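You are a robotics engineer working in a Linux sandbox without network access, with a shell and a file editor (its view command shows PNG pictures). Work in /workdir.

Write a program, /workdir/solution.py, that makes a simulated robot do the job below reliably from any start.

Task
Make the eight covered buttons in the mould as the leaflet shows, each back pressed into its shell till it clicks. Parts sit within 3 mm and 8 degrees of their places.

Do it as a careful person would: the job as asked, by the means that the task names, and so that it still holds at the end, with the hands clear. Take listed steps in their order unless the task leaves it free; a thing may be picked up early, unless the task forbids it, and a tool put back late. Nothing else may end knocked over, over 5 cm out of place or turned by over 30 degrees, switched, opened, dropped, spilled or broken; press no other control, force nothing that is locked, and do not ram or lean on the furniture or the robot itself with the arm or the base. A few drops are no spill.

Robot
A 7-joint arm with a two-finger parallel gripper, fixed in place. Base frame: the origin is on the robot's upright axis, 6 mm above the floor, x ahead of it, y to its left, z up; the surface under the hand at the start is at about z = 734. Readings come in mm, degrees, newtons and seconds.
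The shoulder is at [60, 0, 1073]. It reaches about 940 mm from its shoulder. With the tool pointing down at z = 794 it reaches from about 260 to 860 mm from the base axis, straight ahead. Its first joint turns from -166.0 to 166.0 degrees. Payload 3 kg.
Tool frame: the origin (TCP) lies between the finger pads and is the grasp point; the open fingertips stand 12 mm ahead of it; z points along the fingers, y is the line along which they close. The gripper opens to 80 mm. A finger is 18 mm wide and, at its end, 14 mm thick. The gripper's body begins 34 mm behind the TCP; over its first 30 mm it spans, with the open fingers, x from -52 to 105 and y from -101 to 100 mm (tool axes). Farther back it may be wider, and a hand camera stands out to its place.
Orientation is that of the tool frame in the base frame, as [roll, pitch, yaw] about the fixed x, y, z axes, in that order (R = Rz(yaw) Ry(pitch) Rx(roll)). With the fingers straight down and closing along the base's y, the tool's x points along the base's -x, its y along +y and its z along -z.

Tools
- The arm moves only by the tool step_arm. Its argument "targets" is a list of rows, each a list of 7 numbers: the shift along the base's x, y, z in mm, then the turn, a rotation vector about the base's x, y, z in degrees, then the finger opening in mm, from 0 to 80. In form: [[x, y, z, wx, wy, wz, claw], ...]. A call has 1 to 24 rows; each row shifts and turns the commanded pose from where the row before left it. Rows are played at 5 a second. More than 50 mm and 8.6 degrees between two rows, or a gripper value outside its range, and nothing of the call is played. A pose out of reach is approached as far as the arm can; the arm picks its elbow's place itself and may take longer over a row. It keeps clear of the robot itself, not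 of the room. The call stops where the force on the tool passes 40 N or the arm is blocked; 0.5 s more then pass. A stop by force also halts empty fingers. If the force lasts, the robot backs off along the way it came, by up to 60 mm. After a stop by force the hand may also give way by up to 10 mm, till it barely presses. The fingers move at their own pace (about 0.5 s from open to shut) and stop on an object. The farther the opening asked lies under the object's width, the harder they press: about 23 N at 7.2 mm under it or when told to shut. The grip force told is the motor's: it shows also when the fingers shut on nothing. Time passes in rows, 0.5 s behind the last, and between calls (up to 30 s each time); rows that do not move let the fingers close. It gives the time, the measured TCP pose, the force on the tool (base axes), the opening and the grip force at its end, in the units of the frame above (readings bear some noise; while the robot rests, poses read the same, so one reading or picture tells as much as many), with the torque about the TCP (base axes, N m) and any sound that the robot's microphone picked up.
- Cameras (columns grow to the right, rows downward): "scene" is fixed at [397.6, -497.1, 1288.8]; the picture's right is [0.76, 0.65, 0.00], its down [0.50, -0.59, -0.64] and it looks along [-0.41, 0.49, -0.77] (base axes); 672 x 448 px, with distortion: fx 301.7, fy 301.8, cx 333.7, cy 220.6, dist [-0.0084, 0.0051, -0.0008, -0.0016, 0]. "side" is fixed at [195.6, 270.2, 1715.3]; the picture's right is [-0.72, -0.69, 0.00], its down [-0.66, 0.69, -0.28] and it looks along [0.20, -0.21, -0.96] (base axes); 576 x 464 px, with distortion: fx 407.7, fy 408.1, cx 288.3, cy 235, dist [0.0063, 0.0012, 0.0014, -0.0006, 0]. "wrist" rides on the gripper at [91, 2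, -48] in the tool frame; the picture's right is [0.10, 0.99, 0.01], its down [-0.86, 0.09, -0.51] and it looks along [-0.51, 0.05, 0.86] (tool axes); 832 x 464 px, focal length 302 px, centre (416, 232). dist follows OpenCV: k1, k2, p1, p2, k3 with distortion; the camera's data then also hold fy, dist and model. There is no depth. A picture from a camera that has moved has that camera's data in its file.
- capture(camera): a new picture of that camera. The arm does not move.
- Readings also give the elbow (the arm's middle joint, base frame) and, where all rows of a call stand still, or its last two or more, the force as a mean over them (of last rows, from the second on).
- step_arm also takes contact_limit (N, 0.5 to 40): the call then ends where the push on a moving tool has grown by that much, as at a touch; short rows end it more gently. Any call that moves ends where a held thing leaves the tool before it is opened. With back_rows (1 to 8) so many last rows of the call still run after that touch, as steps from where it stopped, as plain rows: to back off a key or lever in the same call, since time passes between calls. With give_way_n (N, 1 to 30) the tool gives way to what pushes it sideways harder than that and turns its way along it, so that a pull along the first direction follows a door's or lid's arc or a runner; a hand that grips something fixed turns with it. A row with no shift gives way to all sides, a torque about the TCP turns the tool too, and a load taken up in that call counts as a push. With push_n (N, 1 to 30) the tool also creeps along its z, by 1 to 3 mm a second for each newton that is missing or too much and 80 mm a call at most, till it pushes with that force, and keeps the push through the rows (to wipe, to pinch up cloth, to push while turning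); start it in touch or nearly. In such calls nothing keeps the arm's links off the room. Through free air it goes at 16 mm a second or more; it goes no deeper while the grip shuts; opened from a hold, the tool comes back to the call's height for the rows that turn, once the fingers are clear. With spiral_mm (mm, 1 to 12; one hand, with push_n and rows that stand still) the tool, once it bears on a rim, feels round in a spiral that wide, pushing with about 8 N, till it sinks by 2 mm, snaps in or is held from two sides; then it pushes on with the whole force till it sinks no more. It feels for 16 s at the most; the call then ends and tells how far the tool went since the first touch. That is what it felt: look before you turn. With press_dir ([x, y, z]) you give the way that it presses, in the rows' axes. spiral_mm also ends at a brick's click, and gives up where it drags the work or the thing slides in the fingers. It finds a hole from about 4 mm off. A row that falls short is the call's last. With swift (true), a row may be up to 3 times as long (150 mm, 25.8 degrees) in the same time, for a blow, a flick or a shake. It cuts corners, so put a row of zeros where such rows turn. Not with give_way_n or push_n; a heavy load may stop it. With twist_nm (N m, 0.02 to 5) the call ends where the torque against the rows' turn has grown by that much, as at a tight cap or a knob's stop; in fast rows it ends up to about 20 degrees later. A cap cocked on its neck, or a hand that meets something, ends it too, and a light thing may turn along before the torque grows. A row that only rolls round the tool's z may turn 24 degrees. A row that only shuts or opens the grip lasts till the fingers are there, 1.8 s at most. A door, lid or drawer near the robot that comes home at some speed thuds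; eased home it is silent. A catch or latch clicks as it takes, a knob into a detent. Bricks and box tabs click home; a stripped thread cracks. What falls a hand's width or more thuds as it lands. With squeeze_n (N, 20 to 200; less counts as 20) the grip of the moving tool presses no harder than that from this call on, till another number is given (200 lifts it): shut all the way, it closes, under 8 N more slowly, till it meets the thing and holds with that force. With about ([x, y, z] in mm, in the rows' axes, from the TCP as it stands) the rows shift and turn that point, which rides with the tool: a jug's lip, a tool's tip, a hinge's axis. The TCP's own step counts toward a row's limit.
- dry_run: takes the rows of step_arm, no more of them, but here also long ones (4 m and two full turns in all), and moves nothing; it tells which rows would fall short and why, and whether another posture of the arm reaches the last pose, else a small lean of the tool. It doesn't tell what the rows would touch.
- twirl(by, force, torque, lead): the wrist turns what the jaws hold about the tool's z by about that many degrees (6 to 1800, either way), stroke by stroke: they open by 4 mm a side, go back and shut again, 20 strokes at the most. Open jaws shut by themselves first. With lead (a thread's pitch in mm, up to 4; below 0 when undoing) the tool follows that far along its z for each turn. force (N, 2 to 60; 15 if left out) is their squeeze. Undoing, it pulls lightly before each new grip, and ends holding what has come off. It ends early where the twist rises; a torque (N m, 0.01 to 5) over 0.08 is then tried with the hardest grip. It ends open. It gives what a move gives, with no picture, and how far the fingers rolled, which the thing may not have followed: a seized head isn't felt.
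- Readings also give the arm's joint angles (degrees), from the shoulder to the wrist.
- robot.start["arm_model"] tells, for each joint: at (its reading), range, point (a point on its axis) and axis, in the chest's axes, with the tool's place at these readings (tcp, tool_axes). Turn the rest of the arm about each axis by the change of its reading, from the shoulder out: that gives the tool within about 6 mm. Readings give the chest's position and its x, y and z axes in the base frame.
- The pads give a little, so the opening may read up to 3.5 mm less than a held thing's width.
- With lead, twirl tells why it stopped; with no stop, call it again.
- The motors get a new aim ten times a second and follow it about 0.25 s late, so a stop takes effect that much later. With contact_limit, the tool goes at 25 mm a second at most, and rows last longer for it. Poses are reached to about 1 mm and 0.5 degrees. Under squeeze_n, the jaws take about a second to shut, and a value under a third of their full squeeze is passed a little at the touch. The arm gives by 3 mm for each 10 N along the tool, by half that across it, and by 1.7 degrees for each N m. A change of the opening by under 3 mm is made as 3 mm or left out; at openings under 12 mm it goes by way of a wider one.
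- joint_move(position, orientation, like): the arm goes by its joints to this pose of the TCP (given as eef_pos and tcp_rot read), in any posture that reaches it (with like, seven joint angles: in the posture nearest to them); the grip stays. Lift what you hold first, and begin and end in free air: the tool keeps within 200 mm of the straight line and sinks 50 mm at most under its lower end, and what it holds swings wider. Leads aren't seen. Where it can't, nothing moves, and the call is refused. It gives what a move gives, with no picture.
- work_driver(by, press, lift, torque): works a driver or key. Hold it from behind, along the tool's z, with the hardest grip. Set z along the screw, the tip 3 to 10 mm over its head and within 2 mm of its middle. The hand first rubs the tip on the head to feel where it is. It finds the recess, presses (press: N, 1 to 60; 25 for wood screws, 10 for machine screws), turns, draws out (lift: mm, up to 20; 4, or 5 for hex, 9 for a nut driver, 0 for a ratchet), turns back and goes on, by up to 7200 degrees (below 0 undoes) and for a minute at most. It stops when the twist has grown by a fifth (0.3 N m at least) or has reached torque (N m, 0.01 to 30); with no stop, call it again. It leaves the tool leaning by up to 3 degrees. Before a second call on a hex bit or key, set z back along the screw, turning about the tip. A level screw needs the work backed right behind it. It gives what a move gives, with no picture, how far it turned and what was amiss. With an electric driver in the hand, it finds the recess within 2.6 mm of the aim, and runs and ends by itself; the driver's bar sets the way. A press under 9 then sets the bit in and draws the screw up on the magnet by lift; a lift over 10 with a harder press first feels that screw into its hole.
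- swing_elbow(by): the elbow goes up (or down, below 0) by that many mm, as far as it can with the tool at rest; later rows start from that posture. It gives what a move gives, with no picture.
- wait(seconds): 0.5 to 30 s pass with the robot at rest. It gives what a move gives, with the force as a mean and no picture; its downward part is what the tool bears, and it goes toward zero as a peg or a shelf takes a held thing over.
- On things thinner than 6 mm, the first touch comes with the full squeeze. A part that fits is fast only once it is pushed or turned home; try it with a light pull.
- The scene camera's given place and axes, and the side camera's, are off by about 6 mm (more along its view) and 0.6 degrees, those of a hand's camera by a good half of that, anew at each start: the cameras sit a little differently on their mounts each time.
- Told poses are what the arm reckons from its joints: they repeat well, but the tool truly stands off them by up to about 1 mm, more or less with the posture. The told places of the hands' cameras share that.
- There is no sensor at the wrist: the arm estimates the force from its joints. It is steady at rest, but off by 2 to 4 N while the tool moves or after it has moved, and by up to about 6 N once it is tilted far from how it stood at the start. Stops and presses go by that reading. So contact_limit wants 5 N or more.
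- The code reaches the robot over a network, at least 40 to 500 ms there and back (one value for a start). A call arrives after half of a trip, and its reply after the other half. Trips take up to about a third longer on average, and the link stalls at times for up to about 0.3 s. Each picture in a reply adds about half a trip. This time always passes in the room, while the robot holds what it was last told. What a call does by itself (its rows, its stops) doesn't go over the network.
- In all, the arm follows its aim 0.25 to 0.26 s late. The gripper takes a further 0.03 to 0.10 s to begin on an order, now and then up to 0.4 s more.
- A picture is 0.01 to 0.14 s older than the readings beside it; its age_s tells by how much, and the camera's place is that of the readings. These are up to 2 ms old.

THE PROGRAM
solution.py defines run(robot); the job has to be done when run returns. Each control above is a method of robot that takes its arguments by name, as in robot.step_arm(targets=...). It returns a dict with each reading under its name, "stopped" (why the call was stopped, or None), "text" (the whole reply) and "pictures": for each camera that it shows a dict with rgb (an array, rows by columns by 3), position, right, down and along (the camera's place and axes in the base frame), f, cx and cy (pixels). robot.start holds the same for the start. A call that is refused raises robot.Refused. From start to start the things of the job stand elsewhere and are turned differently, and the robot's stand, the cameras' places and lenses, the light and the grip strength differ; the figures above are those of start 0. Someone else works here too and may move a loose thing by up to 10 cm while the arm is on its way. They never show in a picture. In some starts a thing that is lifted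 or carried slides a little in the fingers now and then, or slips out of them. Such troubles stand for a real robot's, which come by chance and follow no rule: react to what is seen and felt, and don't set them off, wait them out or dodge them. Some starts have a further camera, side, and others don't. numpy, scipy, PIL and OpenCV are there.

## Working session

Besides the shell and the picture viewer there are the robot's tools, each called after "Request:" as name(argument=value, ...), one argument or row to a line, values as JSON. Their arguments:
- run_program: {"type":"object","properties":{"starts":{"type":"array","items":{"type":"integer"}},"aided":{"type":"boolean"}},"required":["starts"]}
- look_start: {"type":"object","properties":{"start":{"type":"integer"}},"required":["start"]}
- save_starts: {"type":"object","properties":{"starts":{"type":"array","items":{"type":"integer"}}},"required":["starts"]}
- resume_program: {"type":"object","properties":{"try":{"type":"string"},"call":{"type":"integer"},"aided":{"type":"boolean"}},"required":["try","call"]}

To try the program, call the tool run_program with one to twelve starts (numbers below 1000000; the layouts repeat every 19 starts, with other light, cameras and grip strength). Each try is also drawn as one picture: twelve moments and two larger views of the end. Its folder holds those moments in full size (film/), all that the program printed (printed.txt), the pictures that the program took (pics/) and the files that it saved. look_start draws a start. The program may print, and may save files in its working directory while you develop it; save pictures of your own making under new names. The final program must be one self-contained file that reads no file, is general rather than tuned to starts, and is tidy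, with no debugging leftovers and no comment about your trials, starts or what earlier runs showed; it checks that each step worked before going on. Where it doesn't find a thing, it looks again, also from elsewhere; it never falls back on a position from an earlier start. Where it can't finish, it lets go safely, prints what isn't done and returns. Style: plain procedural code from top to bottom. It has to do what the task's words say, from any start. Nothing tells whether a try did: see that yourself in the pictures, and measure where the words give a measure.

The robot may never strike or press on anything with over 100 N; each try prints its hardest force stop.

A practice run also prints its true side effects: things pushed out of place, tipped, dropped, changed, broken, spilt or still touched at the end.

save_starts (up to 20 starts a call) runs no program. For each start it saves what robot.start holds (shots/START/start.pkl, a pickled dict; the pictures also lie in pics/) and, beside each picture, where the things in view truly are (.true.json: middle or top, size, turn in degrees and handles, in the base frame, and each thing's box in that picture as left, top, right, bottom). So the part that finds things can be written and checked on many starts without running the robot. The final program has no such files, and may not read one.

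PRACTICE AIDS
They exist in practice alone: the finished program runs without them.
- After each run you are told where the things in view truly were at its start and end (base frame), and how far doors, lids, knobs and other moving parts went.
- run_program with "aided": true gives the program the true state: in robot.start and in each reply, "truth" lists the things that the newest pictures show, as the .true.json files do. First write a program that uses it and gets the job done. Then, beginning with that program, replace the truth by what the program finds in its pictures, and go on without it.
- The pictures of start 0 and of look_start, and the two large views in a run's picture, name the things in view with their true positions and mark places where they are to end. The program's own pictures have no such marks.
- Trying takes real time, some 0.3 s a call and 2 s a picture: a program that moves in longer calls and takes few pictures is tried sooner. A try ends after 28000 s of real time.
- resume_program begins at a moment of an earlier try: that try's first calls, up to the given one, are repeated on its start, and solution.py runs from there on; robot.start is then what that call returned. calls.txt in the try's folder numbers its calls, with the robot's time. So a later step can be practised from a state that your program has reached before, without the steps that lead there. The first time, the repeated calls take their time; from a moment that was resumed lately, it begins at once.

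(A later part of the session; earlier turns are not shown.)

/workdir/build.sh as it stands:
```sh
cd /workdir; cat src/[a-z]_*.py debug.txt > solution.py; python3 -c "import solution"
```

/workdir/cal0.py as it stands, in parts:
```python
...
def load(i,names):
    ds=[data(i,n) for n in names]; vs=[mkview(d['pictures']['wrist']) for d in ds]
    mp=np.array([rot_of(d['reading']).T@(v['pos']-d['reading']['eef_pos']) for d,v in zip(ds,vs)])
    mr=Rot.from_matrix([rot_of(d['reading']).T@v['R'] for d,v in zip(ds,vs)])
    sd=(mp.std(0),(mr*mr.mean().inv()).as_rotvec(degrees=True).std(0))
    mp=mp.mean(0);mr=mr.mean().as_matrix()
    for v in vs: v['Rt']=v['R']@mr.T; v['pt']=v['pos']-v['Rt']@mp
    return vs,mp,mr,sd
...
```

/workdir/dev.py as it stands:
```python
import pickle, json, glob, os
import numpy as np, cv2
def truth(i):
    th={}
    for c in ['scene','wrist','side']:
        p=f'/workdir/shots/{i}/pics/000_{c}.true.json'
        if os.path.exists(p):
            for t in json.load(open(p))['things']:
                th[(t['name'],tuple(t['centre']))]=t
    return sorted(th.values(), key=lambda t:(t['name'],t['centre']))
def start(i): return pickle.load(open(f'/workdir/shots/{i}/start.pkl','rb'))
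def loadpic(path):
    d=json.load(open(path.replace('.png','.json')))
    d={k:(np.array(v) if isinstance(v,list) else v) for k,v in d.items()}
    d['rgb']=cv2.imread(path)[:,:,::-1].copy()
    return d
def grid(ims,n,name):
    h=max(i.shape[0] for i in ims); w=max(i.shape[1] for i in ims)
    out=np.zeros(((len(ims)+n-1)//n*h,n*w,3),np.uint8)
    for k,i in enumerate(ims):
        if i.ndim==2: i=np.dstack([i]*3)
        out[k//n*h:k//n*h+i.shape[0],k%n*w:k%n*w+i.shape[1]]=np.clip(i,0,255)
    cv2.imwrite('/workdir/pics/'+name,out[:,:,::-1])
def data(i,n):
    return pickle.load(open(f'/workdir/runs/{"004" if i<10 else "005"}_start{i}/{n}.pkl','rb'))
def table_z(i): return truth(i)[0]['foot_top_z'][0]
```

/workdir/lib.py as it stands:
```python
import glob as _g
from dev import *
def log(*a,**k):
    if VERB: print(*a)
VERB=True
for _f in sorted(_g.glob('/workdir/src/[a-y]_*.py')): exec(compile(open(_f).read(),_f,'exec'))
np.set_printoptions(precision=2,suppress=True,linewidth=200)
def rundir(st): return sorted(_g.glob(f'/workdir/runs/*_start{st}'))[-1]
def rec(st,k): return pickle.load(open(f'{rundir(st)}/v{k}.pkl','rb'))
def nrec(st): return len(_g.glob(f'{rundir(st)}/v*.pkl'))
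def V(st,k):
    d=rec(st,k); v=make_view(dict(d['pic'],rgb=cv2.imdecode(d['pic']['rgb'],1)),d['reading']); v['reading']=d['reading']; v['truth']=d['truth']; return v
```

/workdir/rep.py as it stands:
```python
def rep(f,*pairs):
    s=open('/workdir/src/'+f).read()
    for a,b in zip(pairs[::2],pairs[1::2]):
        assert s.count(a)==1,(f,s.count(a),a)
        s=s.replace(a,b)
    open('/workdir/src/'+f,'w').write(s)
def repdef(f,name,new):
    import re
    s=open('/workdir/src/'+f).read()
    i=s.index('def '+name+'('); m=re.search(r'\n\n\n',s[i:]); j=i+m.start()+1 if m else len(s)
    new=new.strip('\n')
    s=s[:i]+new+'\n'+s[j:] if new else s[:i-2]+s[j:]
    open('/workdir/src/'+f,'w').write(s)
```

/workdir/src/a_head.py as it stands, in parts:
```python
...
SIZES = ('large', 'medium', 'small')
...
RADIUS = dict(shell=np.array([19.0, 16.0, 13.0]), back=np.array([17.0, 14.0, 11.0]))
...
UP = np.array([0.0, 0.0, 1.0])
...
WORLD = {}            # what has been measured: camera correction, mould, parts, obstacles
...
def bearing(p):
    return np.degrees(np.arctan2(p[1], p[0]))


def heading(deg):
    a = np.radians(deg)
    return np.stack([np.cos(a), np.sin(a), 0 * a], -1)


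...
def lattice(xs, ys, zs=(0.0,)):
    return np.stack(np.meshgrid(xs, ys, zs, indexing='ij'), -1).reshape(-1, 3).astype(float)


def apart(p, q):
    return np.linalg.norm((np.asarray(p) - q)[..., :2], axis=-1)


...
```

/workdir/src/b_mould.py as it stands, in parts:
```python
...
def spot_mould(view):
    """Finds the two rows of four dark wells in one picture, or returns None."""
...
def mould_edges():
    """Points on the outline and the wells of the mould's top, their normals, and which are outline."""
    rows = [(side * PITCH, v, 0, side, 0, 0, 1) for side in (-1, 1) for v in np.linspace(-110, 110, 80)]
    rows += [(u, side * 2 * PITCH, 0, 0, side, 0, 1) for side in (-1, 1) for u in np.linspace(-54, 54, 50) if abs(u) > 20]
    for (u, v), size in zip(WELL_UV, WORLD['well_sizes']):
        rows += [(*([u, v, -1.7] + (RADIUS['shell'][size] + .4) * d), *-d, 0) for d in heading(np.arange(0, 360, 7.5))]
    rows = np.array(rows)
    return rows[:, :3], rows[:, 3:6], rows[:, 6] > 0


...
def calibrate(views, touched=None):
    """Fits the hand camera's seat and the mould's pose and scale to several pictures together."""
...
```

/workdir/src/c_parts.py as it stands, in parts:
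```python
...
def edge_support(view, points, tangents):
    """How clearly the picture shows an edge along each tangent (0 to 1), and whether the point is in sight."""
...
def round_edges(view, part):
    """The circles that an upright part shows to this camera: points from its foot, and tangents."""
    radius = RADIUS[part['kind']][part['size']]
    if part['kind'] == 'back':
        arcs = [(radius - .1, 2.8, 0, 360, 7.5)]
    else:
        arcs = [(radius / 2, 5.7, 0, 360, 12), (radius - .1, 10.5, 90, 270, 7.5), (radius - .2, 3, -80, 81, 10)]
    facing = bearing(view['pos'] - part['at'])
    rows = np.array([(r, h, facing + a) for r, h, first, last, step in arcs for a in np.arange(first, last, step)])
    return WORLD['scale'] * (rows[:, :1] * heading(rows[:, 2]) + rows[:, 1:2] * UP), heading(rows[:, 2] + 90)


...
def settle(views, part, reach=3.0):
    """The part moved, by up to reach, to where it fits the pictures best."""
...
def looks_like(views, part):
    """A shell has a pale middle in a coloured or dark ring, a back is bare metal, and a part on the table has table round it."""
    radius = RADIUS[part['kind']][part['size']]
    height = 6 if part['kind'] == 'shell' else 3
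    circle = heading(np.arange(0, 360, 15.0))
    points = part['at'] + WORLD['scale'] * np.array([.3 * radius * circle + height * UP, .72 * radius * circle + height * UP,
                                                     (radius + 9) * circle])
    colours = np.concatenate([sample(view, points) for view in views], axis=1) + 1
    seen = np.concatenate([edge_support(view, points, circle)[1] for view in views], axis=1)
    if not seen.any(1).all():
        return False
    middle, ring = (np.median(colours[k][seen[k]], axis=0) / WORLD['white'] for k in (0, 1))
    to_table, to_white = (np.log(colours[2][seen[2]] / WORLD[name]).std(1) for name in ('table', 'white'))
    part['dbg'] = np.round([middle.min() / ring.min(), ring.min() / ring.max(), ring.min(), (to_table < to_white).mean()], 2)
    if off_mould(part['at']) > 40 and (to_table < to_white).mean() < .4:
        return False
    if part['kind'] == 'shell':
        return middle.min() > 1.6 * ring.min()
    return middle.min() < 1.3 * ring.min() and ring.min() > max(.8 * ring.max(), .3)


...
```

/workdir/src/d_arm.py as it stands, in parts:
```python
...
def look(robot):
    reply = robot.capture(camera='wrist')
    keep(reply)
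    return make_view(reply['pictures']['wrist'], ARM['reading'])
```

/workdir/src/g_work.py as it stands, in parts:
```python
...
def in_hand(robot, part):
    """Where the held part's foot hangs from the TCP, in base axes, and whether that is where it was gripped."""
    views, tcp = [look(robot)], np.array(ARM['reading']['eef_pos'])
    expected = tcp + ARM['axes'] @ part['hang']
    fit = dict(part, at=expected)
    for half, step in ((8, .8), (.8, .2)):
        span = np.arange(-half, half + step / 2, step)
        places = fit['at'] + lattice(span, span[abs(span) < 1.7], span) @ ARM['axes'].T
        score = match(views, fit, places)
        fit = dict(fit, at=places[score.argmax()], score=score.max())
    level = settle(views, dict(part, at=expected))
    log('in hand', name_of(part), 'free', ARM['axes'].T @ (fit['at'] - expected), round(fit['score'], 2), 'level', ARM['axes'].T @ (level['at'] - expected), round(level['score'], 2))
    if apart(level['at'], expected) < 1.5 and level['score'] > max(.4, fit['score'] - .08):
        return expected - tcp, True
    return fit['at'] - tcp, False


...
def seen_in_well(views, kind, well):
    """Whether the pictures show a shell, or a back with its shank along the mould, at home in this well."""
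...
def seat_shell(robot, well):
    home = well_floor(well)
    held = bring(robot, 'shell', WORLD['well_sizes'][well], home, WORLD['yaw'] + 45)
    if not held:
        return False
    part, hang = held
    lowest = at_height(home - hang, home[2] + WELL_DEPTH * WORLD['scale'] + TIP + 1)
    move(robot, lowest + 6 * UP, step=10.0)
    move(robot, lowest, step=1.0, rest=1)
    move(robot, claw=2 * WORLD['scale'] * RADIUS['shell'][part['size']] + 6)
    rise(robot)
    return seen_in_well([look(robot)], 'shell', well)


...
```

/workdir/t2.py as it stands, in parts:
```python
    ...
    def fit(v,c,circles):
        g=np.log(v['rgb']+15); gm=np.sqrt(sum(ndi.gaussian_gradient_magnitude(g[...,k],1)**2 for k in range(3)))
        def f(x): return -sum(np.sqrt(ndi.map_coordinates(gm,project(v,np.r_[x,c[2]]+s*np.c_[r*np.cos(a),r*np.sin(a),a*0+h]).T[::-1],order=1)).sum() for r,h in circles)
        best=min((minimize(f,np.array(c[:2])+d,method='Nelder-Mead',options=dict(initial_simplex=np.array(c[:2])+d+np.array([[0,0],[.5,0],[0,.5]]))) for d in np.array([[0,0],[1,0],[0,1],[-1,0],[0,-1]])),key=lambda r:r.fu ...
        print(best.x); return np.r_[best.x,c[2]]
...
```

```bash
cd /workdir; grep -h -E "in hand|in well|STOP|plan|LOST" runs/009_start10[57]/log.txt | cut -c1-190 | head -50; grep -c stock runs/009*/log.txt; grep -B1 "in hand" runs/009_start105/log.txt | head -3
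cat > show.py <<'E'
import sys
from lib import *
ims=[]
for a in sys.argv[1:]:
    st,ks=a.split(':')
    for k in ks.split(','):
        im=cv2.imdecode(rec(int(st),int(k) if int(k)>0 else nrec(int(st))+int(k))['pic']['rgb'],1)
        cv2.putText(im,f'{st}:{k}',(5,20),0,.7,(255,0,0),2); ims.append(im)
grid(ims,2,'t.png')
E
python3 show.py 105:12,13 106:13 107:13,14,16
```

```text
61 plan {'pose': array([108.7, 559. , 763.8, 215. ,   0. ]), 'width': 48.6, 'direct': True, 'cost': 3.2, 'gap': 20, 'room': 13.2}
65 plan {'pose': array([108.3, 558.9, 763.8, 215. ,   0. ]), 'width': 48.6, 'direct': True, 'cost': 3.2, 'gap': 20, 'room': 12.8}
77 in hand large shell free [-4.  -0.4  2.8] 0.65 level [ 0.34  0.26 -0.  ] 0.53
92 plan {'pose': array([162.8, 487.2, 763.8, 215. ,   0. ]), 'width': 48.6, 'direct': True, 'cost': 3.3, 'gap': 20, 'room': 13.1}
96 plan {'pose': array([163.1, 486.8, 763.8, 215. ,   0. ]), 'width': 48.6, 'direct': True, 'cost': 3.3, 'gap': 20, 'room': 13.2}
107 in hand large shell free [-3.  -0.   1.2] 0.7 level [-1.17  0.31  0.  ] 0.61
122 plan {'pose': array([131.5, 695.1, 763.8, 125. ,   0. ]), 'width': 48.6, 'direct': True, 'cost': 46.5, 'gap': 20, 'room': -9.0}
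126 plan {'pose': array([131.7, 695.4, 763.8, 125. ,   0. ]), 'width': 48.6, 'direct': True, 'cost': 47.5, 'gap': 20, 'room': -9.2}
136 in hand large shell free [-3.8 -0.   2. ] 0.69 level [-0.91 -0.03  0.  ] 0.53
151 plan {'pose': array([240.8, 636.7, 763.8, 112. ,   0. ]), 'width': 48.6, 'direct': True, 'cost': 0.0, 'gap': 20, 'room': 97.0}
153 plan {'pose': array([242. , 632.5, 763.8, 115. ,   0. ]), 'width': 48.6, 'direct': True, 'cost': 0.0, 'gap': 20, 'room': 101.3}
163 in hand large shell free [-4.  -0.4  2.2] 0.68 level [-0.72  0.25  0.  ] 0.54
180 plan {'pose': array([240.9, 636.3, 763.8, 112. ,   0. ]), 'width': 48.6, 'direct': True, 'cost': 0.0, 'gap': 20, 'room': 97.4}
181 plan {'pose': array([243. , 632.8, 763.8, 115. ,   0. ]), 'width': 48.6, 'direct': True, 'cost': 0.0, 'gap': 20, 'room': 101.8}
190 in hand large shell free [-4. -0.  2.] 0.68 level [-1.04  0.14  0.  ] 0.58
206 plan {'pose': array([240.4, 636.7, 763.8, 112. ,   0. ]), 'width': 48.6, 'direct': True, 'cost': 0.0, 'gap': 20, 'room': 96.7}
207 plan {'pose': array([242.5, 633.7, 763.8, 115. ,   0. ]), 'width': 48.6, 'direct': True, 'cost': 0.0, 'gap': 20, 'room': 100.8}
217 in hand large shell free [-4.8 -0.6  2. ] 0.69 level [-1.75 -0.68  0.  ] 0.56
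68 plan {'pose': array([550.8, -96. , 765. ,  10. ,   0. ]), 'width': 49.2, 'direct': True, 'cost': 0.5, 'gap': 19.3, 'room': 41.5}
70 plan {'pose': array([551.1, -96.1, 765. ,  10. ,   0. ]), 'width': 49.2, 'direct': True, 'cost': 0.5, 'gap': 19.4, 'room': 41.1}
82 in hand large shell free [-3.2 -0.   3.8] 0.61 level [2.04 1.13 0.  ] 0.36
99 plan {'pose': array([426.2,  74.7, 765. , 145. ,   0. ]), 'width': 49.2, 'direct': True, 'cost': 2.1, 'gap': 20, 'room': 33.1}
110 plan {'pose': array([426.2,  75.2, 765. , 145. ,   0. ]), 'width': 49.2, 'direct': True, 'cost': 2.2, 'gap': 20, 'room': 32.8}
124 in hand large shell free [-3.2 -0.4  1.4] 0.61 level [-1.2  -0.76 -0.  ] 0.54
132 in well shell 0 [0.75 0.3  0.  ] 0.7 0 False None
132 plan {'pose': array([ 437.9, -443.5,  765. ,  330. ,    0. ]), 'width': 49.2, 'direct': True, 'cost': 1.1, 'gap': 20, 'room': 30.2}
135 plan {'pose': array([ 438.4, -443.8,  765. ,  330. ,    0. ]), 'width': 49.2, 'direct': True, 'cost': 1.1, 'gap': 20, 'room': 29.7}
146 in hand large shell free [-3.2 -0.4  2.2] 0.6 level [-0.22  0.25 -0.  ] 0.51
166 plan {'pose': array([513.9, -50.4, 765. , 398.6,   0. ]), 'width': 49.2, 'direct': True, 'cost': 0.0, 'gap': 15.5, 'room': 71.1}
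168 plan {'pose': array([511. , -53.3, 765. ,  40. ,   0. ]), 'width': 49.2, 'direct': True, 'cost': 0.0, 'gap': 18.4, 'room': 72.2}
180 in hand large shell free [-4.  -0.4  2.2] 0.58 level [-0.84  0.26 -0.  ] 0.51
187 in well shell 0 [4.95 1.05 0.  ] 0.36 0 False None
187 plan {'pose': array([ 256.2, -386.9,  765. ,   17.6,    0. ]), 'width': 49.2, 'direct': True, 'cost': 0.6, 'gap': 18.7, 'room': 43.3}
190 plan {'pose': array([ 252.6, -387.2,  765. ,   20. ,    0. ]), 'width': 49.2, 'direct': True, 'cost': 0.6, 'gap': 15.0, 'room': 43.7}
201 in hand large shell free [-4.2 -0.4  2.6] 0.57 level [-0.18  0.11 -0.  ] 0.53
205    move [ 350.4 -298.8  783.2   14.     0. ] 30.2 e [ 1.  -0.5 14.4] [-2.4, 1.9, 2.6] 36.5  STOP stopped in row 6: the force on the tool passed its limit at 40 N (the readings are from a
208 in well shell 0 [5.85 0.9  0.  ] 0.26 0 False None
runs/009_start105/log.txt:16
runs/009_start106/log.txt:16
runs/009_start107/log.txt:29
77    picture 13
77 in hand large shell free [-4.  -0.4  2.8] 0.65 level [ 0.34  0.26 -0.  ] 0.53
--
```

View /workdir/pics/t.png

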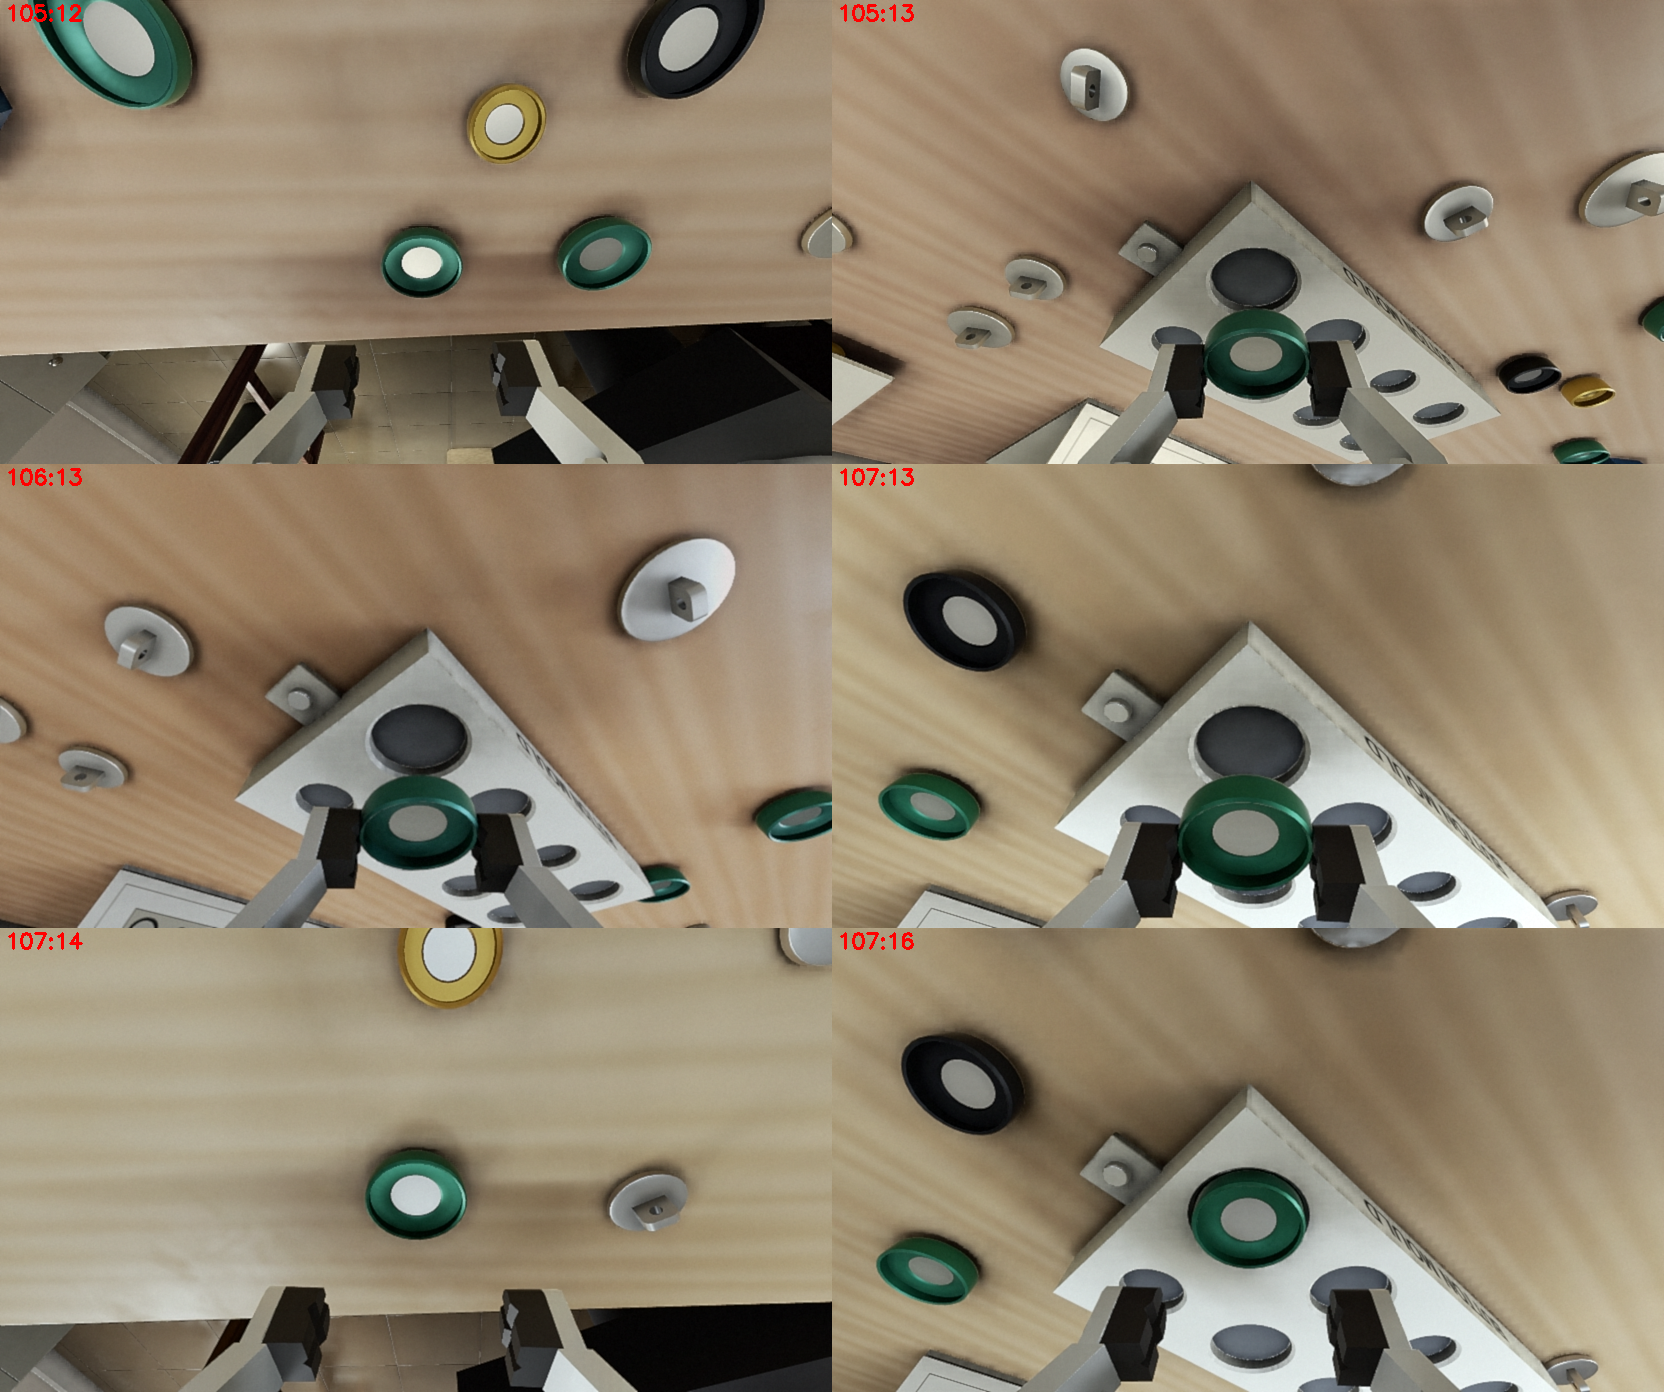

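```bash
cd /workdir; cat >> lib.py <<'E'
def cal_from_log(st):
    import re
    l=[l for l in open(rundir(st)+'/log.txt') if 'touch' in l][0]
    return float(re.search(r"'z': ([\d.]+)",l).group(1))-12
E
cat > t5.py <<'E'
from lib import *
from scipy.optimize import minimize
VERB=False
W=pickle.load(open('W2.pkl','rb'))
if 'done' not in W:
    for st in range(95,105):
        WORLD.clear(); WORLD['camera']=np.zeros(6)
        vs=[V(st,k) for k in range(nrec(st)-10,nrec(st)+1)]
        for v in vs: v['mould']=spot_mould(v)
        calibrate(vs,cal_from_log(st)); W[st]=dict(WORLD); print([int(v['mould'] is not None) for v in vs],WORLD['well_sizes'])
    W['done']=1; pickle.dump(W,open('W2.pkl','wb'))
A=np.arange(0,360,7.5); DR=np.arange(-3,1.51,.15); H=np.arange(-1,13.01,.25)
acc={}; res={}
for st in range(95,105):
    WORLD.clear(); WORLD.update(W[st]); s=WORLD['scale']
    vs=[V(st,k) for k in range(nrec(st)-9,nrec(st)+1)]
    for t in truth(st%19):
        kind=t['name'].split()[2]; size=SIZES.index(t['name'].split()[0]); at=np.r_[t['centre'][:2],WORLD['foot'][2]]
        R=RADIUS[kind][size]
        us=[v for v in vs if edge_support(v,(at+22*heading(A))[None],heading(A))[1].all() and apart(at,v['pos'])<1.25*(v['pos'][2]-at[2])]
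        close=[v for v in us if v['pos'][2]-at[2]<160]
        if not close: continue
        r0,h0=(R/2,5.7) if kind=='shell' else (R-.1,2.8)
        p=settle(us,dict(kind=kind,size=size,at=at))
        f=lambda x:-sum(edge_support(v,(p['at']+[x[0],x[1],0]+s*((r0+x[3])*heading(A)+(h0+x[2])*UP))[None],heading(A+90))[0].mean()*(2 if any(v is c for c in close) else 1) for v in us)
        x=minimize(f,np.zeros(4),method='Nelder-Mead',options=dict(initial_simplex=np.r_[np.zeros((1,4)),.4*np.eye(4)],xatol=.02,fatol=.001)).x
        res.setdefault((kind,size),[]).append([h0+x[2],r0+x[3]])
        c=p['at']+[x[0],x[1],0]
        for v in close:
            for side in (0,180):
                a=bearing(v['pos']-c)+side+np.arange(-85,86,7.)
                g=lattice(DR,H)
                P=c+s*((R+g[:,0])[:,None,None]*heading(a)+(g[:,1]+x[2])[:,None,None]*UP)
                acc.setdefault((kind,side,size),[]).append(edge_support(v,P,heading(a+90))[0].mean(1).reshape(len(DR),len(H)))
for k in sorted(res): print(k,len(res[k]),np.median(res[k],0),np.std(res[k],0))
ims=[]
for k in sorted(acc):
    m=np.mean(acc[k],0); pk=(m==ndi.maximum_filter(m,9))&(m>.4)
    print(k,[(round(float(DR[i]),2),float(H[j]),round(float(m[i,j]),2)) for i,j in zip(*np.nonzero(pk))])
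E
python3 t5.py
```

```text
calibration [  2.56  -1.92   1.39   0.16   0.03  -0.14 447.36 -33.87 754.    -4.6    0.96  -0.01  -0.16   0.08] 2854 0.15
[1, 1, 1, 1, 1, 1, 1, 0, 1, 0, 1] [0 1 2 1 2 0 1 0]
calibration [ -0.45   0.79 -10.97  -0.23   0.29   0.23 384.81 429.92 759.2   37.1    0.96   0.02  -0.15   0.07] 2968 0.14
[1, 1, 1, 1, 1, 1, 1, 0, 1, 0, 1] [0 1 2 1 2 0 1 0]
calibration [  -2.66    1.3    -8.27   -0.06    0.12    0.07  407.26 -295.7   765.    -38.5     0.93   -0.11   -0.04    0.01] 2965 0.19
[1, 1, 1, 1, 1, 1, 1, 0, 1, 0, 1] [0 1 2 1 2 0 1 0]
calibration [  2.19   0.64  -1.64   0.05   0.13   0.34 433.74 435.64 754.8   37.49   0.97  -0.08  -0.09   0.  ] 2996 0.15
[1, 1, 1, 1, 1, 1, 1, 0, 1, 0, 1] [0 1 2 1 2 0 1 0]
calibration [ -1.22   1.71  -0.75   0.17  -0.02  -0.02 489.97  32.33 764.3  -11.31   0.96  -0.02  -0.12  -0.03] 2951 0.17
[1, 1, 1, 1, 1, 1, 1, 0, 1, 0, 1] [0 1 2 1 2 0 1 0]
calibration [ -1.77   2.63  -2.33  -0.23  -0.25  -0.13 413.02 408.98 755.8   31.2    0.96  -0.01  -0.01   0.18] 3001 0.15
[1, 1, 1, 1, 1, 1, 1, 0, 1, 0, 1] [0 1 2 1 2 0 1 0]
calibration [ -1.56   0.91  -5.06   0.1   -0.16  -0.09 472.27 105.07 756.2   -4.49   0.97  -0.1   -0.01   0.12] 2981 0.19
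[1, 1, 1, 1, 1, 1, 1, 0, 1, 0, 1] [0 1 2 1 2 0 1 0]
calibration [ -4.6   -1.32  -3.56  -0.23  -0.29   0.09 496.55  60.62 764.    -2.85   1.01   0.03   0.09  -0.03] 2815 0.21
[1, 1, 0, 1, 1, 1, 1, 0, 1, 0, 1] [0 1 2 1 2 0 1 0]
calibration [ -4.62  -1.35   2.79  -0.23   0.24   0.12 435.27 123.7  762.8    5.54   0.94  -0.1   -0.05   0.13] 2797 0.2
[1, 1, 0, 1, 1, 1, 1, 0, 1, 0, 1] [0 1 2 1 2 0 1 0]
calibration [  0.74   0.23  -2.39   0.1    0.02  -0.08 633.13   5.72 764.7    3.21   1.    -0.04  -0.02   0.01] 2890 0.18
[1, 1, 0, 1, 1, 1, 1, 0, 1, 0, 1] [0 1 2 1 2 0 1 0]
('back', 0) 1 [ 3.45 16.59] [0. 0.]
('back', 1) 3 [ 3.85 13.85] [0.04 0.05]
('back', 2) 1 [ 3.07 10.73] [0. 0.]
('shell', 0) 1 [6.18 9.42] [0. 0.]
('shell', 1) 3 [5.95 8.15] [0.18 0.09]
('back', 0, 0) [(-0.9, 0.0, 0.56), (-0.15, 3.25, 0.75), (-0.0, -1.0, 0.56), (1.2, 0.25, 0.6), (1.5, 2.5, 0.58)]
('back', 0, 1) [(-0.15, 2.75, 0.82), (1.5, -1.0, 0.7)]
('back', 0, 2) [(-0.45, 2.5, 0.81), (1.5, -1.0, 0.68)]
('back', 180, 0) [(-1.2, 4.25, 0.64)]
('back', 180, 1) [(-0.3, 3.25, 0.66)]
('back', 180, 2) [(-0.3, 3.0, 0.48)]
('shell', 0, 0) [(-0.9, 1.75, 0.71), (-0.75, -1.0, 0.61), (-0.45, 6.25, 0.48), (-0.15, 10.0, 0.78), (1.2, -0.75, 0.52), (1.2, 2.5, 0.68), (1.5, 5.5, 0.49)]
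('shell', 0, 1) [(-1.65, 8.5, 0.6), (-0.75, 2.5, 0.75), (-0.15, -1.0, 0.65), (-0.0, 10.0, 0.6), (0.75, 0.25, 0.65)]
('shell', 180, 0) [(-3.0, 5.75, 0.58), (-1.95, 7.0, 0.81), (-1.8, 10.25, 0.63), (-1.35, 3.75, 0.49), (-0.6, 3.25, 0.49), (0.45, 1.75, 0.51), (0.45, 7.75, 0.52), (1.35, 1.0, 0.5)]
('shell', 180, 1) [(-1.95, 7.0, 0.6), (-0.15, 10.0, 0.84)]
```

```bash
cd /workdir; grep stock runs/009_start107/log.txt | tail -16 | cut -c1-120; python3 - <<'E'
from rep import *
rep('c_parts.py',"[(radius / 2, 5.7, 0, 360, 12), (radius - .1, 10.5, 90, 270, 7.5), (radius - .2, 3, -80, 81, 10)]","[(radius / 2, 5.9, 0, 360, 12), (radius - .15, 10.2, 90, 270, 7.5), (radius - .8, 2.3, -70, 71, 10)]",
"(radius - .1, 2.8, 0, 360, 7.5)","(radius - .25, 3.0, 0, 360, 7.5)",
"""    if not seen.any(1).all():
        return False
""","""    if not seen[:2].any(1).all():
        return False
""","(radius + 9) * circle]","(radius + 9) * circle + height * UP]")
rep('g_work.py',"""    if apart(level['at'], expected) < 1.5 and level['score'] > max(.4, fit['score'] - .08):""","""    if apart(level['at'], expected) < 2.5 and level['score'] > .3:""",
"    return seen_in_well([look(robot)], 'shell', well)","    seen_in_well([look(robot)], 'shell', well)\n    return True")
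E
sh build.sh
```

```text
60 stock back 0 [ 496.56 -349.86  748.53] [120. -63.   0.] 120.0 0.63 [0.83 0.95 0.68 1.  ]
60 stock shell 2 [490.36  17.14 748.53] [-74. 249.   0.] 0.0 0.63 [3.3  0.32 0.22 1.  ]
60 stock back 2 [ 323.26 -546.61  748.53] [  73. -321.    0.] 74.0 0.56 [0.77 0.97 0.58 0.98]
228 stock back 0 [ 242.96 -294.41  748.53] [-126. -146.    0.] 56.0 0.79 [0.98 0.97 0.9  1.  ]
228 stock back 1 [437.66 -74.96 748.53] [-72. 142.   0.] 42.0 0.77 [0.97 0.97 0.91 0.96]
228 stock shell 1 [ 328.76 -404.51  748.53] [   4. -196.    0.] 0.0 0.77 [8.19 0.83 0.09 0.96]
228 stock shell 1 [ 206.01 -453.31  748.53] [ -76. -301.    0.] 0.0 0.77 [8.02 0.83 0.09 0.98]
228 stock shell 1 [660.61 -32.66 748.53] [ 98. 293.   0.] 0.0 0.76 [6.72 0.83 0.1  0.95]
228 stock back 1 [365.51  -1.41 748.53] [-172.  168.    0.] 88.0 0.75 [0.95 0.96 0.93 1.  ]
228 stock back 1 [609.26  27.04 748.53] [ 23. 318.   0.] 112.0 0.67 [0.73 0.98 0.7  1.  ]
228 stock shell 2 [ 205.51 -334.96  748.53] [-137. -200.    0.] 0.0 0.67 [4.15 0.32 0.2  1.  ]
228 stock back 2 [ 137.36 -344.56  748.53] [-191. -243.    0.] 178.0 0.66 [0.82 0.99 0.62 1.  ]
228 stock back 0 [ 622.01 -124.71  748.53] [112. 195.   0.] 116.0 0.64 [0.89 0.98 0.71 1.  ]
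228 stock back 0 [ 496.71 -349.86  748.53] [120. -63.   0.] 118.0 0.64 [0.85 0.96 0.65 1.  ]
228 stock shell 2 [490.21  17.14 748.53] [-74. 249.   0.] 0.0 0.64 [3.32 0.33 0.23 1.  ]
228 stock back 2 [ 323.41 -546.61  748.53] [  73. -321.    0.] 76.0 0.56 [0.76 0.98 0.57 0.99]
```

Request:
run_program(
  starts=[105,106,107,108],
  aided=true,
)

```text
start 105: the program ran to its end; ended at 756 s after 633 calls; force stops 2, the hardest at 40 N; side effects: none; picture: runs/010_start105/film.png
truly, at the start (base frame, mm): large button shell middle [163.0, 487.0, 753.0], turned -16.0 degrees; medium button shell middle [192.0, 757.0, 753.0], turned -100.0 degrees; large button shell middle [131.0, 695.0, 753.0], turned -56.0 degrees; small button shell middle [182.0, 571.0, 753.0], turned -73.0 degrees; medium button shell middle [336.0, 644.0, 753.0], turned -17.0 degrees; small button shell middle [275.0, 783.0, 753.0], turned -70.0 degrees; medium button shell middle [235.0, 539.0, 753.0], turned -63.0 degrees; large button shell middle [109.0, 559.0, 753.0], turned -65.0 degrees; large button back middle [240.0, 396.0, 755.0], turned -72.0 degrees; medium button back middle [314.0, 395.0, 755.0], turned 27.0 degrees; large button back middle [346.0, 272.0, 755.0], turned 179.0 degrees; small button back middle [458.0, 318.0, 755.0], turned 61.0 degrees; medium button back middle [533.0, 401.0, 755.0], turned 153.0 degrees; small button back middle [473.0, 231.0, 755.0], turned -112.0 degrees; medium button back middle [622.0, 353.0, 755.0], turned 98.0 degrees; large button back middle [591.0, 434.0, 755.0], turned -24.0 degrees
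truly, at the end (base frame, mm): large button shell middle [425.0, 495.0, 768.0], turned -177.0 degrees; medium button shell middle [375.0, 456.0, 768.0], turned 178.0 degrees; large button shell middle [350.0, 592.0, 768.0], turned -90.0 degrees; small button shell middle [338.0, 507.0, 768.0], turned -115.0 degrees; medium button shell middle [300.0, 555.0, 768.0], turned -45.0 degrees; small button shell middle [463.0, 446.0, 768.0], turned -104.0 degrees; medium button shell middle [387.0, 543.0, 768.0], turned -154.0 degrees; large button shell middle [414.0, 408.0, 768.0], turned 162.0 degrees; large button back middle [425.0, 495.0, 778.0], turned -52.0 degrees; medium button back middle [375.0, 456.0, 778.0], turned -53.0 degrees; large button back middle [414.0, 408.0, 778.0], turned 128.0 degrees; small button back middle [458.0, 318.0, 755.0], turned 61.0 degrees; medium button back middle [300.0, 555.0, 778.0], turned 128.0 degrees; small button back middle [473.0, 231.0, 755.0], turned -112.0 degrees; medium button back middle [257.0, 645.0, 755.0], turned 141.0 degrees; large button back middle [349.0, 592.0, 778.0], turned -52.0 degrees
failed back 6

start 106: the program ran to its end; ended at 687 s after 531 calls; force stops 0; side effects: none; picture: runs/010_start106/film.png
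truly, at the start (base frame, mm): large button shell middle [401.0, 374.0, 754.0], turned -53.0 degrees; medium button shell middle [632.0, 625.0, 754.0], turned -69.0 degrees; large button shell middle [401.0, 496.0, 754.0], turned -59.0 degrees; small button shell middle [515.0, 566.0, 754.0], turned -66.0 degrees; medium button shell middle [650.0, 446.0, 754.0], turned 66.0 degrees; small button shell middle [468.0, 103.0, 754.0], turned -144.0 degrees; medium button shell middle [607.0, 503.0, 754.0], turned -96.0 degrees; large button shell middle [483.0, 436.0, 754.0], turned -164.0 degrees; large button back middle [655.0, -21.0, 755.0], turned 93.0 degrees; medium button back middle [653.0, 119.0, 755.0], turned -154.0 degrees; large button back middle [466.0, 193.0, 755.0], turned -85.0 degrees; small button back middle [440.0, 31.0, 755.0], turned -18.0 degrees; medium button back middle [568.0, 58.0, 755.0], turned -87.0 degrees; small button back middle [448.0, 577.0, 755.0], turned 53.0 degrees; medium button back middle [749.0, 154.0, 755.0], turned -50.0 degrees; large button back middle [760.0, 105.0, 755.0], turned 85.0 degrees
truly, at the end (base frame, mm): large button shell middle [620.0, 278.0, 769.0], turned 179.0 degrees; medium button shell middle [560.0, 263.0, 769.0], turned -100.0 degrees; large button shell middle [574.0, 203.0, 769.0], turned -97.0 degrees; small button shell middle [636.0, 218.0, 769.0], turned -103.0 degrees; medium button shell middle [530.0, 385.0, 769.0], turned 83.0 degrees; small button shell middle [545.0, 325.0, 769.0], turned 85.0 degrees; medium button shell middle [606.0, 339.0, 769.0], turned -67.0 degrees; large button shell middle [591.0, 400.0, 769.0], turned 148.0 degrees; large button back middle [620.0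, 278.0, 778.0], turned -76.0 degrees; medium button back middle [530.0, 385.0, 778.0], turned -77.0 degrees; large button back middle [574.0, 203.0, 778.0], turned -76.0 degrees; small button back middle [528.0, 51.0, 755.0], turned 14.0 degrees; medium button back middle [560.0, 263.0, 778.0], turned -76.0 degrees; small button back middle [441.0, 420.0, 755.0], turned 118.0 degrees; medium button back middle [606.0, 339.0, 778.0], turned 104.0 degrees; large button back middle [591.0, 400.0, 778.0], turned 104.0 degrees
failed back 2

start 107: the program ran to its end; ended at 775 s after 487 calls; force stops 1, the hardest at 42 N; side effects: none; picture: runs/010_start107/film.png
truly, at the start (base frame, mm): large button shell middle [425.0, 75.0, 754.0], turned -120.0 degrees; medium button shell middle [660.0, -32.0, 754.0], turned -142.0 degrees; large button shell middle [550.0, -96.0, 754.0], turned -87.0 degrees; small button shell middle [489.0, 17.0, 754.0], turned -127.0 degrees; medium button shell middle [206.0, -453.0, 754.0], turned -115.0 degrees; small button shell middle [205.0, -334.0, 754.0], turned 34.0 degrees; medium button shell middle [328.0, -404.0, 754.0], turned -151.0 degrees; large button shell middle [437.0, -443.0, 754.0], turned -93.0 degrees; large button back middle [242.0, -294.0, 756.0], turned -126.0 degrees; medium button back middle [365.0, -1.0, 756.0], turned -93.0 degrees; large button back middle [621.0, -124.0, 756.0], turned 116.0 degrees; small button back middle [137.0, -344.0, 756.0], turned -3.0 degrees; medium button back middle [608.0, 27.0, 756.0], turned -67.0 degrees; small button back middle [323.0, -545.0, 756.0], turned -105.0 degrees; medium button back middle [437.0, -75.0, 756.0], turned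 -139.0 degrees; large button back middle [496.0, -349.0, 756.0], turned -63.0 degrees
truly, at the end (base frame, mm): large button shell middle [501.0, -170.0, 769.0], turned 110.0 degrees; medium button shell middle [469.0, -223.0, 769.0], turned -83.0 degrees; large button shell middle [350.0, -299.0, 769.0], turned -81.0 degrees; small button shell middle [404.0, -331.0, 769.0], turned -158.0 degrees; medium button shell middle [383.0, -245.0, 769.0], turned 5.0 degrees; small button shell middle [415.0, -191.0, 769.0], turned -152.0 degrees; medium button shell middle [447.0, -137.0, 769.0], turned -140.0 degrees; large button shell middle [437.0, -277.0, 769.0], turned -49.0 degrees; large button back middle [350.0, -299.0, 779.0], turned -121.0 degrees; medium button back middle [383.0, -245.0, 779.0], turned -121.0 degrees; large button back middle [501.0, -169.0, 779.0], turned -121.0 degrees; small button back middle [415.0, -191.0, 779.0], turned 59.0 degrees; medium button back middle [447.0, -137.0, 779.0], turned -120.0 degrees; small button back middle [404.0, -331.0, 779.0], turned 59.0 degrees; medium button back middle [469.0, -223.0, 779.0], turned -121.0 degrees; large button back middle [437.0, -277.0, 779.0], turned 59.0 degrees

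start 108: the program ran to its end; ended at 534 s after 431 calls; force stops 0; side effects: none; picture: runs/010_start108/film.png
truly, at the start (base frame, mm): large button shell middle [584.0, 4.0, 754.0], turned -120.0 degrees; medium button shell middle [645.0, 47.0, 754.0], turned -132.0 degrees; large button shell middle [511.0, 28.0, 754.0], turned -106.0 degrees; small button shell middle [602.0, 130.0, 754.0], turned -100.0 degrees; medium button shell middle [459.0, 1.0, 754.0], turned -102.0 degrees; small button shell middle [405.0, -419.0, 754.0], turned -122.0 degrees; medium button shell middle [654.0, -119.0, 754.0], turned -162.0 degrees; large button shell middle [686.0, 72.0, 754.0], turned -132.0 degrees; large button back middle [289.0, -350.0, 755.0], turned 70.0 degrees; medium button back middle [447.0, -475.0, 755.0], turned 140.0 degrees; large button back middle [235.0, -237.0, 755.0], turned -75.0 degrees; small button back middle [408.0, -118.0, 755.0], turned 149.0 degrees; medium button back middle [508.0, 117.0, 755.0], turned 103.0 degrees; small button back middle [309.0, -239.0, 755.0], turned -164.0 degrees; medium button back middle [347.0, -368.0, 755.0], turned 92.0 degrees; large button back middle [442.0, -370.0, 755.0], turned -147.0 degrees
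truly, at the end (base frame, mm): large button shell middle [425.0, -227.0, 767.0], turned -143.0 degrees; medium button shell middle [529.0, -167.0, 767.0], turned 178.0 degrees; large button shell middle [500.0, -211.0, 767.0], turned -144.0 degrees; small button shell middle [484.0, -137.0, 767.0], turned -113.0 degrees; medium button shell middle [514.0, -92.0, 767.0], turned -144.0 degrees; small button shell middle [470.0, -257.0, 767.0], turned -94.0 degrees; medium button shell middle [455.0, -182.0, 767.0], turned -109.0 degrees; large button shell middle [559.0, -122.0, 767.0], turned 160.0 degrees; large button back middle [425.0, -227.0, 775.0], turned -124.0 degrees; medium button back middle [529.0, -167.0, 775.0], turned -124.0 degrees; large button back middle [559.0, -122.0, 775.0], turned 57.0 degrees; small button back middle [470.0, -257.0, 775.0], turned -124.0 degrees; medium button back middle [514.0, -92.0, 775.0], turned 57.0 degrees; small button back middle [484.0, -137.0, 775.0], turned -123.0 degrees; medium button back middle [455.0, -182.0, 775.0], turned -124.0 degrees; large button back middle [500.0, -211.0, 775.0], turned -124.0 degrees
```

```bash
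cd /workdir; for s in 105 106 107 108; do echo "## $s"; grep -h -B2 -A2 -E "STOP|LOST" runs/010_start$s/log.txt | cut -c1-260 | head -30; grep -c unreach runs/010_start$s/log.txt; done; grep -h -E "in hand|in well|press" runs/010_start106/log.txt | cut -c1-150 | tail -32
```

```text
## 105
388    move [ 424.4  494.8  780.8 -232.5    0. ] 0.0 e [0.8 0.8 6.7] [-0.2, -2.7, 9.9] 3.4  
390    move [ 424.4  494.8  778.8 -232.5    0. ] 0.0 e [0.7 1.  8.6] [0.1, -4.3, 14.0] 3.4  
391    move [ 424.4  494.8  776.8 -232.5    0. ] 0.0 e [ 0.5  0.6 10.2] [1.0, -2.4, -0.1] 3.4 snap STOP stopped in row 3: the force on the tool passed its limit at 40 N (the readings are from after the stop); the commanded pose is now the measured one
391 press {'z': 787.0, 'push': 0.9, 'clicked': True} 786.8436807650756
392    move [ 424.9  495.4  787.  -232.4   -0.2] 0.0 e [-0.3 -0.2 -0.1] [0.9, -2.8, 0.3] 3.4  
--
477    move [257.8 645.1 782.1 138.    0. ] 12.0 e [ 0.  -0.2 -0.7] [1.7, -1.7, -1.2] 12.4  
479    move [ 257.8  645.1  764.1 -222.    -0. ] 12.0 e [ 0.7  0.4 -0.1] [-0.2, -0.4, -1.1] 12.4  
480    move [ 257.8  645.1  764.1 -222.    -0. ] 0.0 e [ 0.6  0.4 -0.2] [0.5, -1.5, -1.4] 4.3  STOP stopped in row 1: the force on the tool passed its limit at 40 N (the readings are from after the stop); the commanded pose is now the measured one
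481    move [ 258.4  645.5  815.3 -222.1    0. ] 0.0 e [-0.2 -0.2  0.2] [0.6, -2.9, -3.1] 3.4  
483    move [349.  593.  815.3 127.5   0. ] 0.0 e [ 0.6 -0.5  0.6] [-0.4, -1.7, -3.6] 3.4  
20
## 106
14
## 107
591    move [ 469.3 -223.   785.2   59.    -0. ] 0.0 e [ 0.5 -0.2  8.9] [-5.7, 2.7, 14.1] 3.2  
593    move [ 469.3 -223.   783.2   59.    -0. ] 0.0 e [ 0.6 -0.2 10.8] [-7.2, 3.5, 19.6] 3.2  
595    move [ 469.3 -223.   781.2   59.    -0. ] 0.0 e [ 0.2  0.  12.4] [-4.7, 1.8, 5.2] 3.2 snap STOP stopped in row 4: the force on the tool passed its limit at 42 N (the readings are from after the stop); the commanded pose is now the measured one
595 press {'z': 793.6, 'push': 2.4000000000000004, 'clicked': True} 793.2490407160287
596    move [ 469.5 -223.   793.6   59.1    0.2] 0.0 e [0. 0. 0.] [-3.8, 1.3, 2.7] 3.2  
0
## 108
0
209 in hand medium shell free [-2.4 -0.8  2. ] 0.7 level [ 0.56 -1.39 -0.  ] 0.6
215 in well shell 3 [ 0.75 -0.3   0.  ] 0.75 0 True [9.26 0.92 0.07 0.  ]
226 in hand medium shell free [-2.  -0.8  1. ] 0.77 level [-0.54 -0.9   0.  ] 0.72
232 in well shell 6 [ 0.3 -0.9  0. ] 0.73 0 True [9.25 0.93 0.07 0.  ]
248 in hand small shell free [-3.2 -0.2  1.8] 0.67 level [-0.36 -0.31  0.  ] 0.63
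254 in well shell 2 [0.15 0.   0.  ] 0.71 0 True [5.67 0.19 0.1  0.  ]
266 in hand small shell free [-1.4 -0.6  1.4] 0.67 level [ 0.95 -0.75 -0.  ] 0.65
272 in well shell 4 [0.45 0.   0.  ] 0.69 0 True [4.83 0.23 0.14 0.  ]
284 in hand large back free [-4.2  0.4  5.8] 0.68 level [ 2.29 -0.52 -0.  ] 0.63
297 press {'z': 787.5, 'push': 18.5, 'clicked': True} 787.5013632511202
300 in well back 0 [-0.75  0.3   0.  ] 0.64 4.209002395421493 True [0.94 0.96 0.58 0.  ]
327 in hand large back free [-1.8  0.4  4.4] 0.72 level [ 3.02 -0.34 -0.  ] 0.64
352 in hand large back free [-4.   0.6  5.8] 0.7 level [ 2.4  -0.34 -0.  ] 0.58
367 press {'z': 787.1, 'push': 21.1, 'clicked': True} 787.1013810427687
370 in well back 5 [-0.6  -0.15  0.  ] 0.6 6.209002395421493 True [0.95 0.95 0.57 0.  ]
410 in hand large back free [-4.4  0.6  6. ] 0.66 level [-1.75  0.19  0.  ] 0.6
424 press {'z': 787.4, 'push': 17.5, 'clicked': True} 787.501424814574
428 in well back 7 [ 0.   -0.45  0.  ] 0.55 4.209002395421493 True [0.81 0.94 0.51 0.12]
439 in hand medium back free [-6.4  0.8  7.4] 0.62 level [ 2.15  0.06 -0.  ] 0.47
454 press {'z': 787.2, 'push': 24.8, 'clicked': True} 787.3013752503335
458 in well back 1 [ 0.  -0.6  0. ] 0.56 2.209002395421493 True [0.9  0.95 0.57 0.  ]
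471 in hand medium back free [-2.6 -0.2  5.6] 0.62 level [-0.   -0.62 -0.  ] 0.56
485 press {'z': 787.1, 'push': 18.8, 'clicked': True} 787.1014144002438
488 in well back 3 [-0.15 -0.6   0.  ] 0.57 2.209002395421493 True [0.88 0.94 0.51 0.  ]
513 in hand medium back free [-0.8  0.2  3.8] 0.65 level [-0.36  0.22  0.  ] 0.53
527 press {'z': 787.4, 'push': 15.900000000000002, 'clicked': True} 787.4014717335031
531 in well back 6 [ 0.15 -0.45  0.  ] 0.57 0.2090023954214928 True [0.81 0.95 0.55 0.  ]
542 in hand small back free [-7.   0.2  8.6] 0.72 level [ 3.74 -0.78 -0.  ] 0.55
596 in hand small back free [-6.6  0.   7.4] 0.65 level [ 2.65 -0.74 -0.  ] 0.49
620 in hand small back free [-6.4  0.2  7.8] 0.69 level [ 3.16 -0.92 -0.  ] 0.58
648 in hand small back free [-5.  -0.6  6.4] 0.65 level [ 2.98 -1.43 -0.  ] 0.5
672 in hand small back free [-5.6  0.4  7.8] 0.73 level [ 3.82 -0.45 -0.  ] 0.58
```

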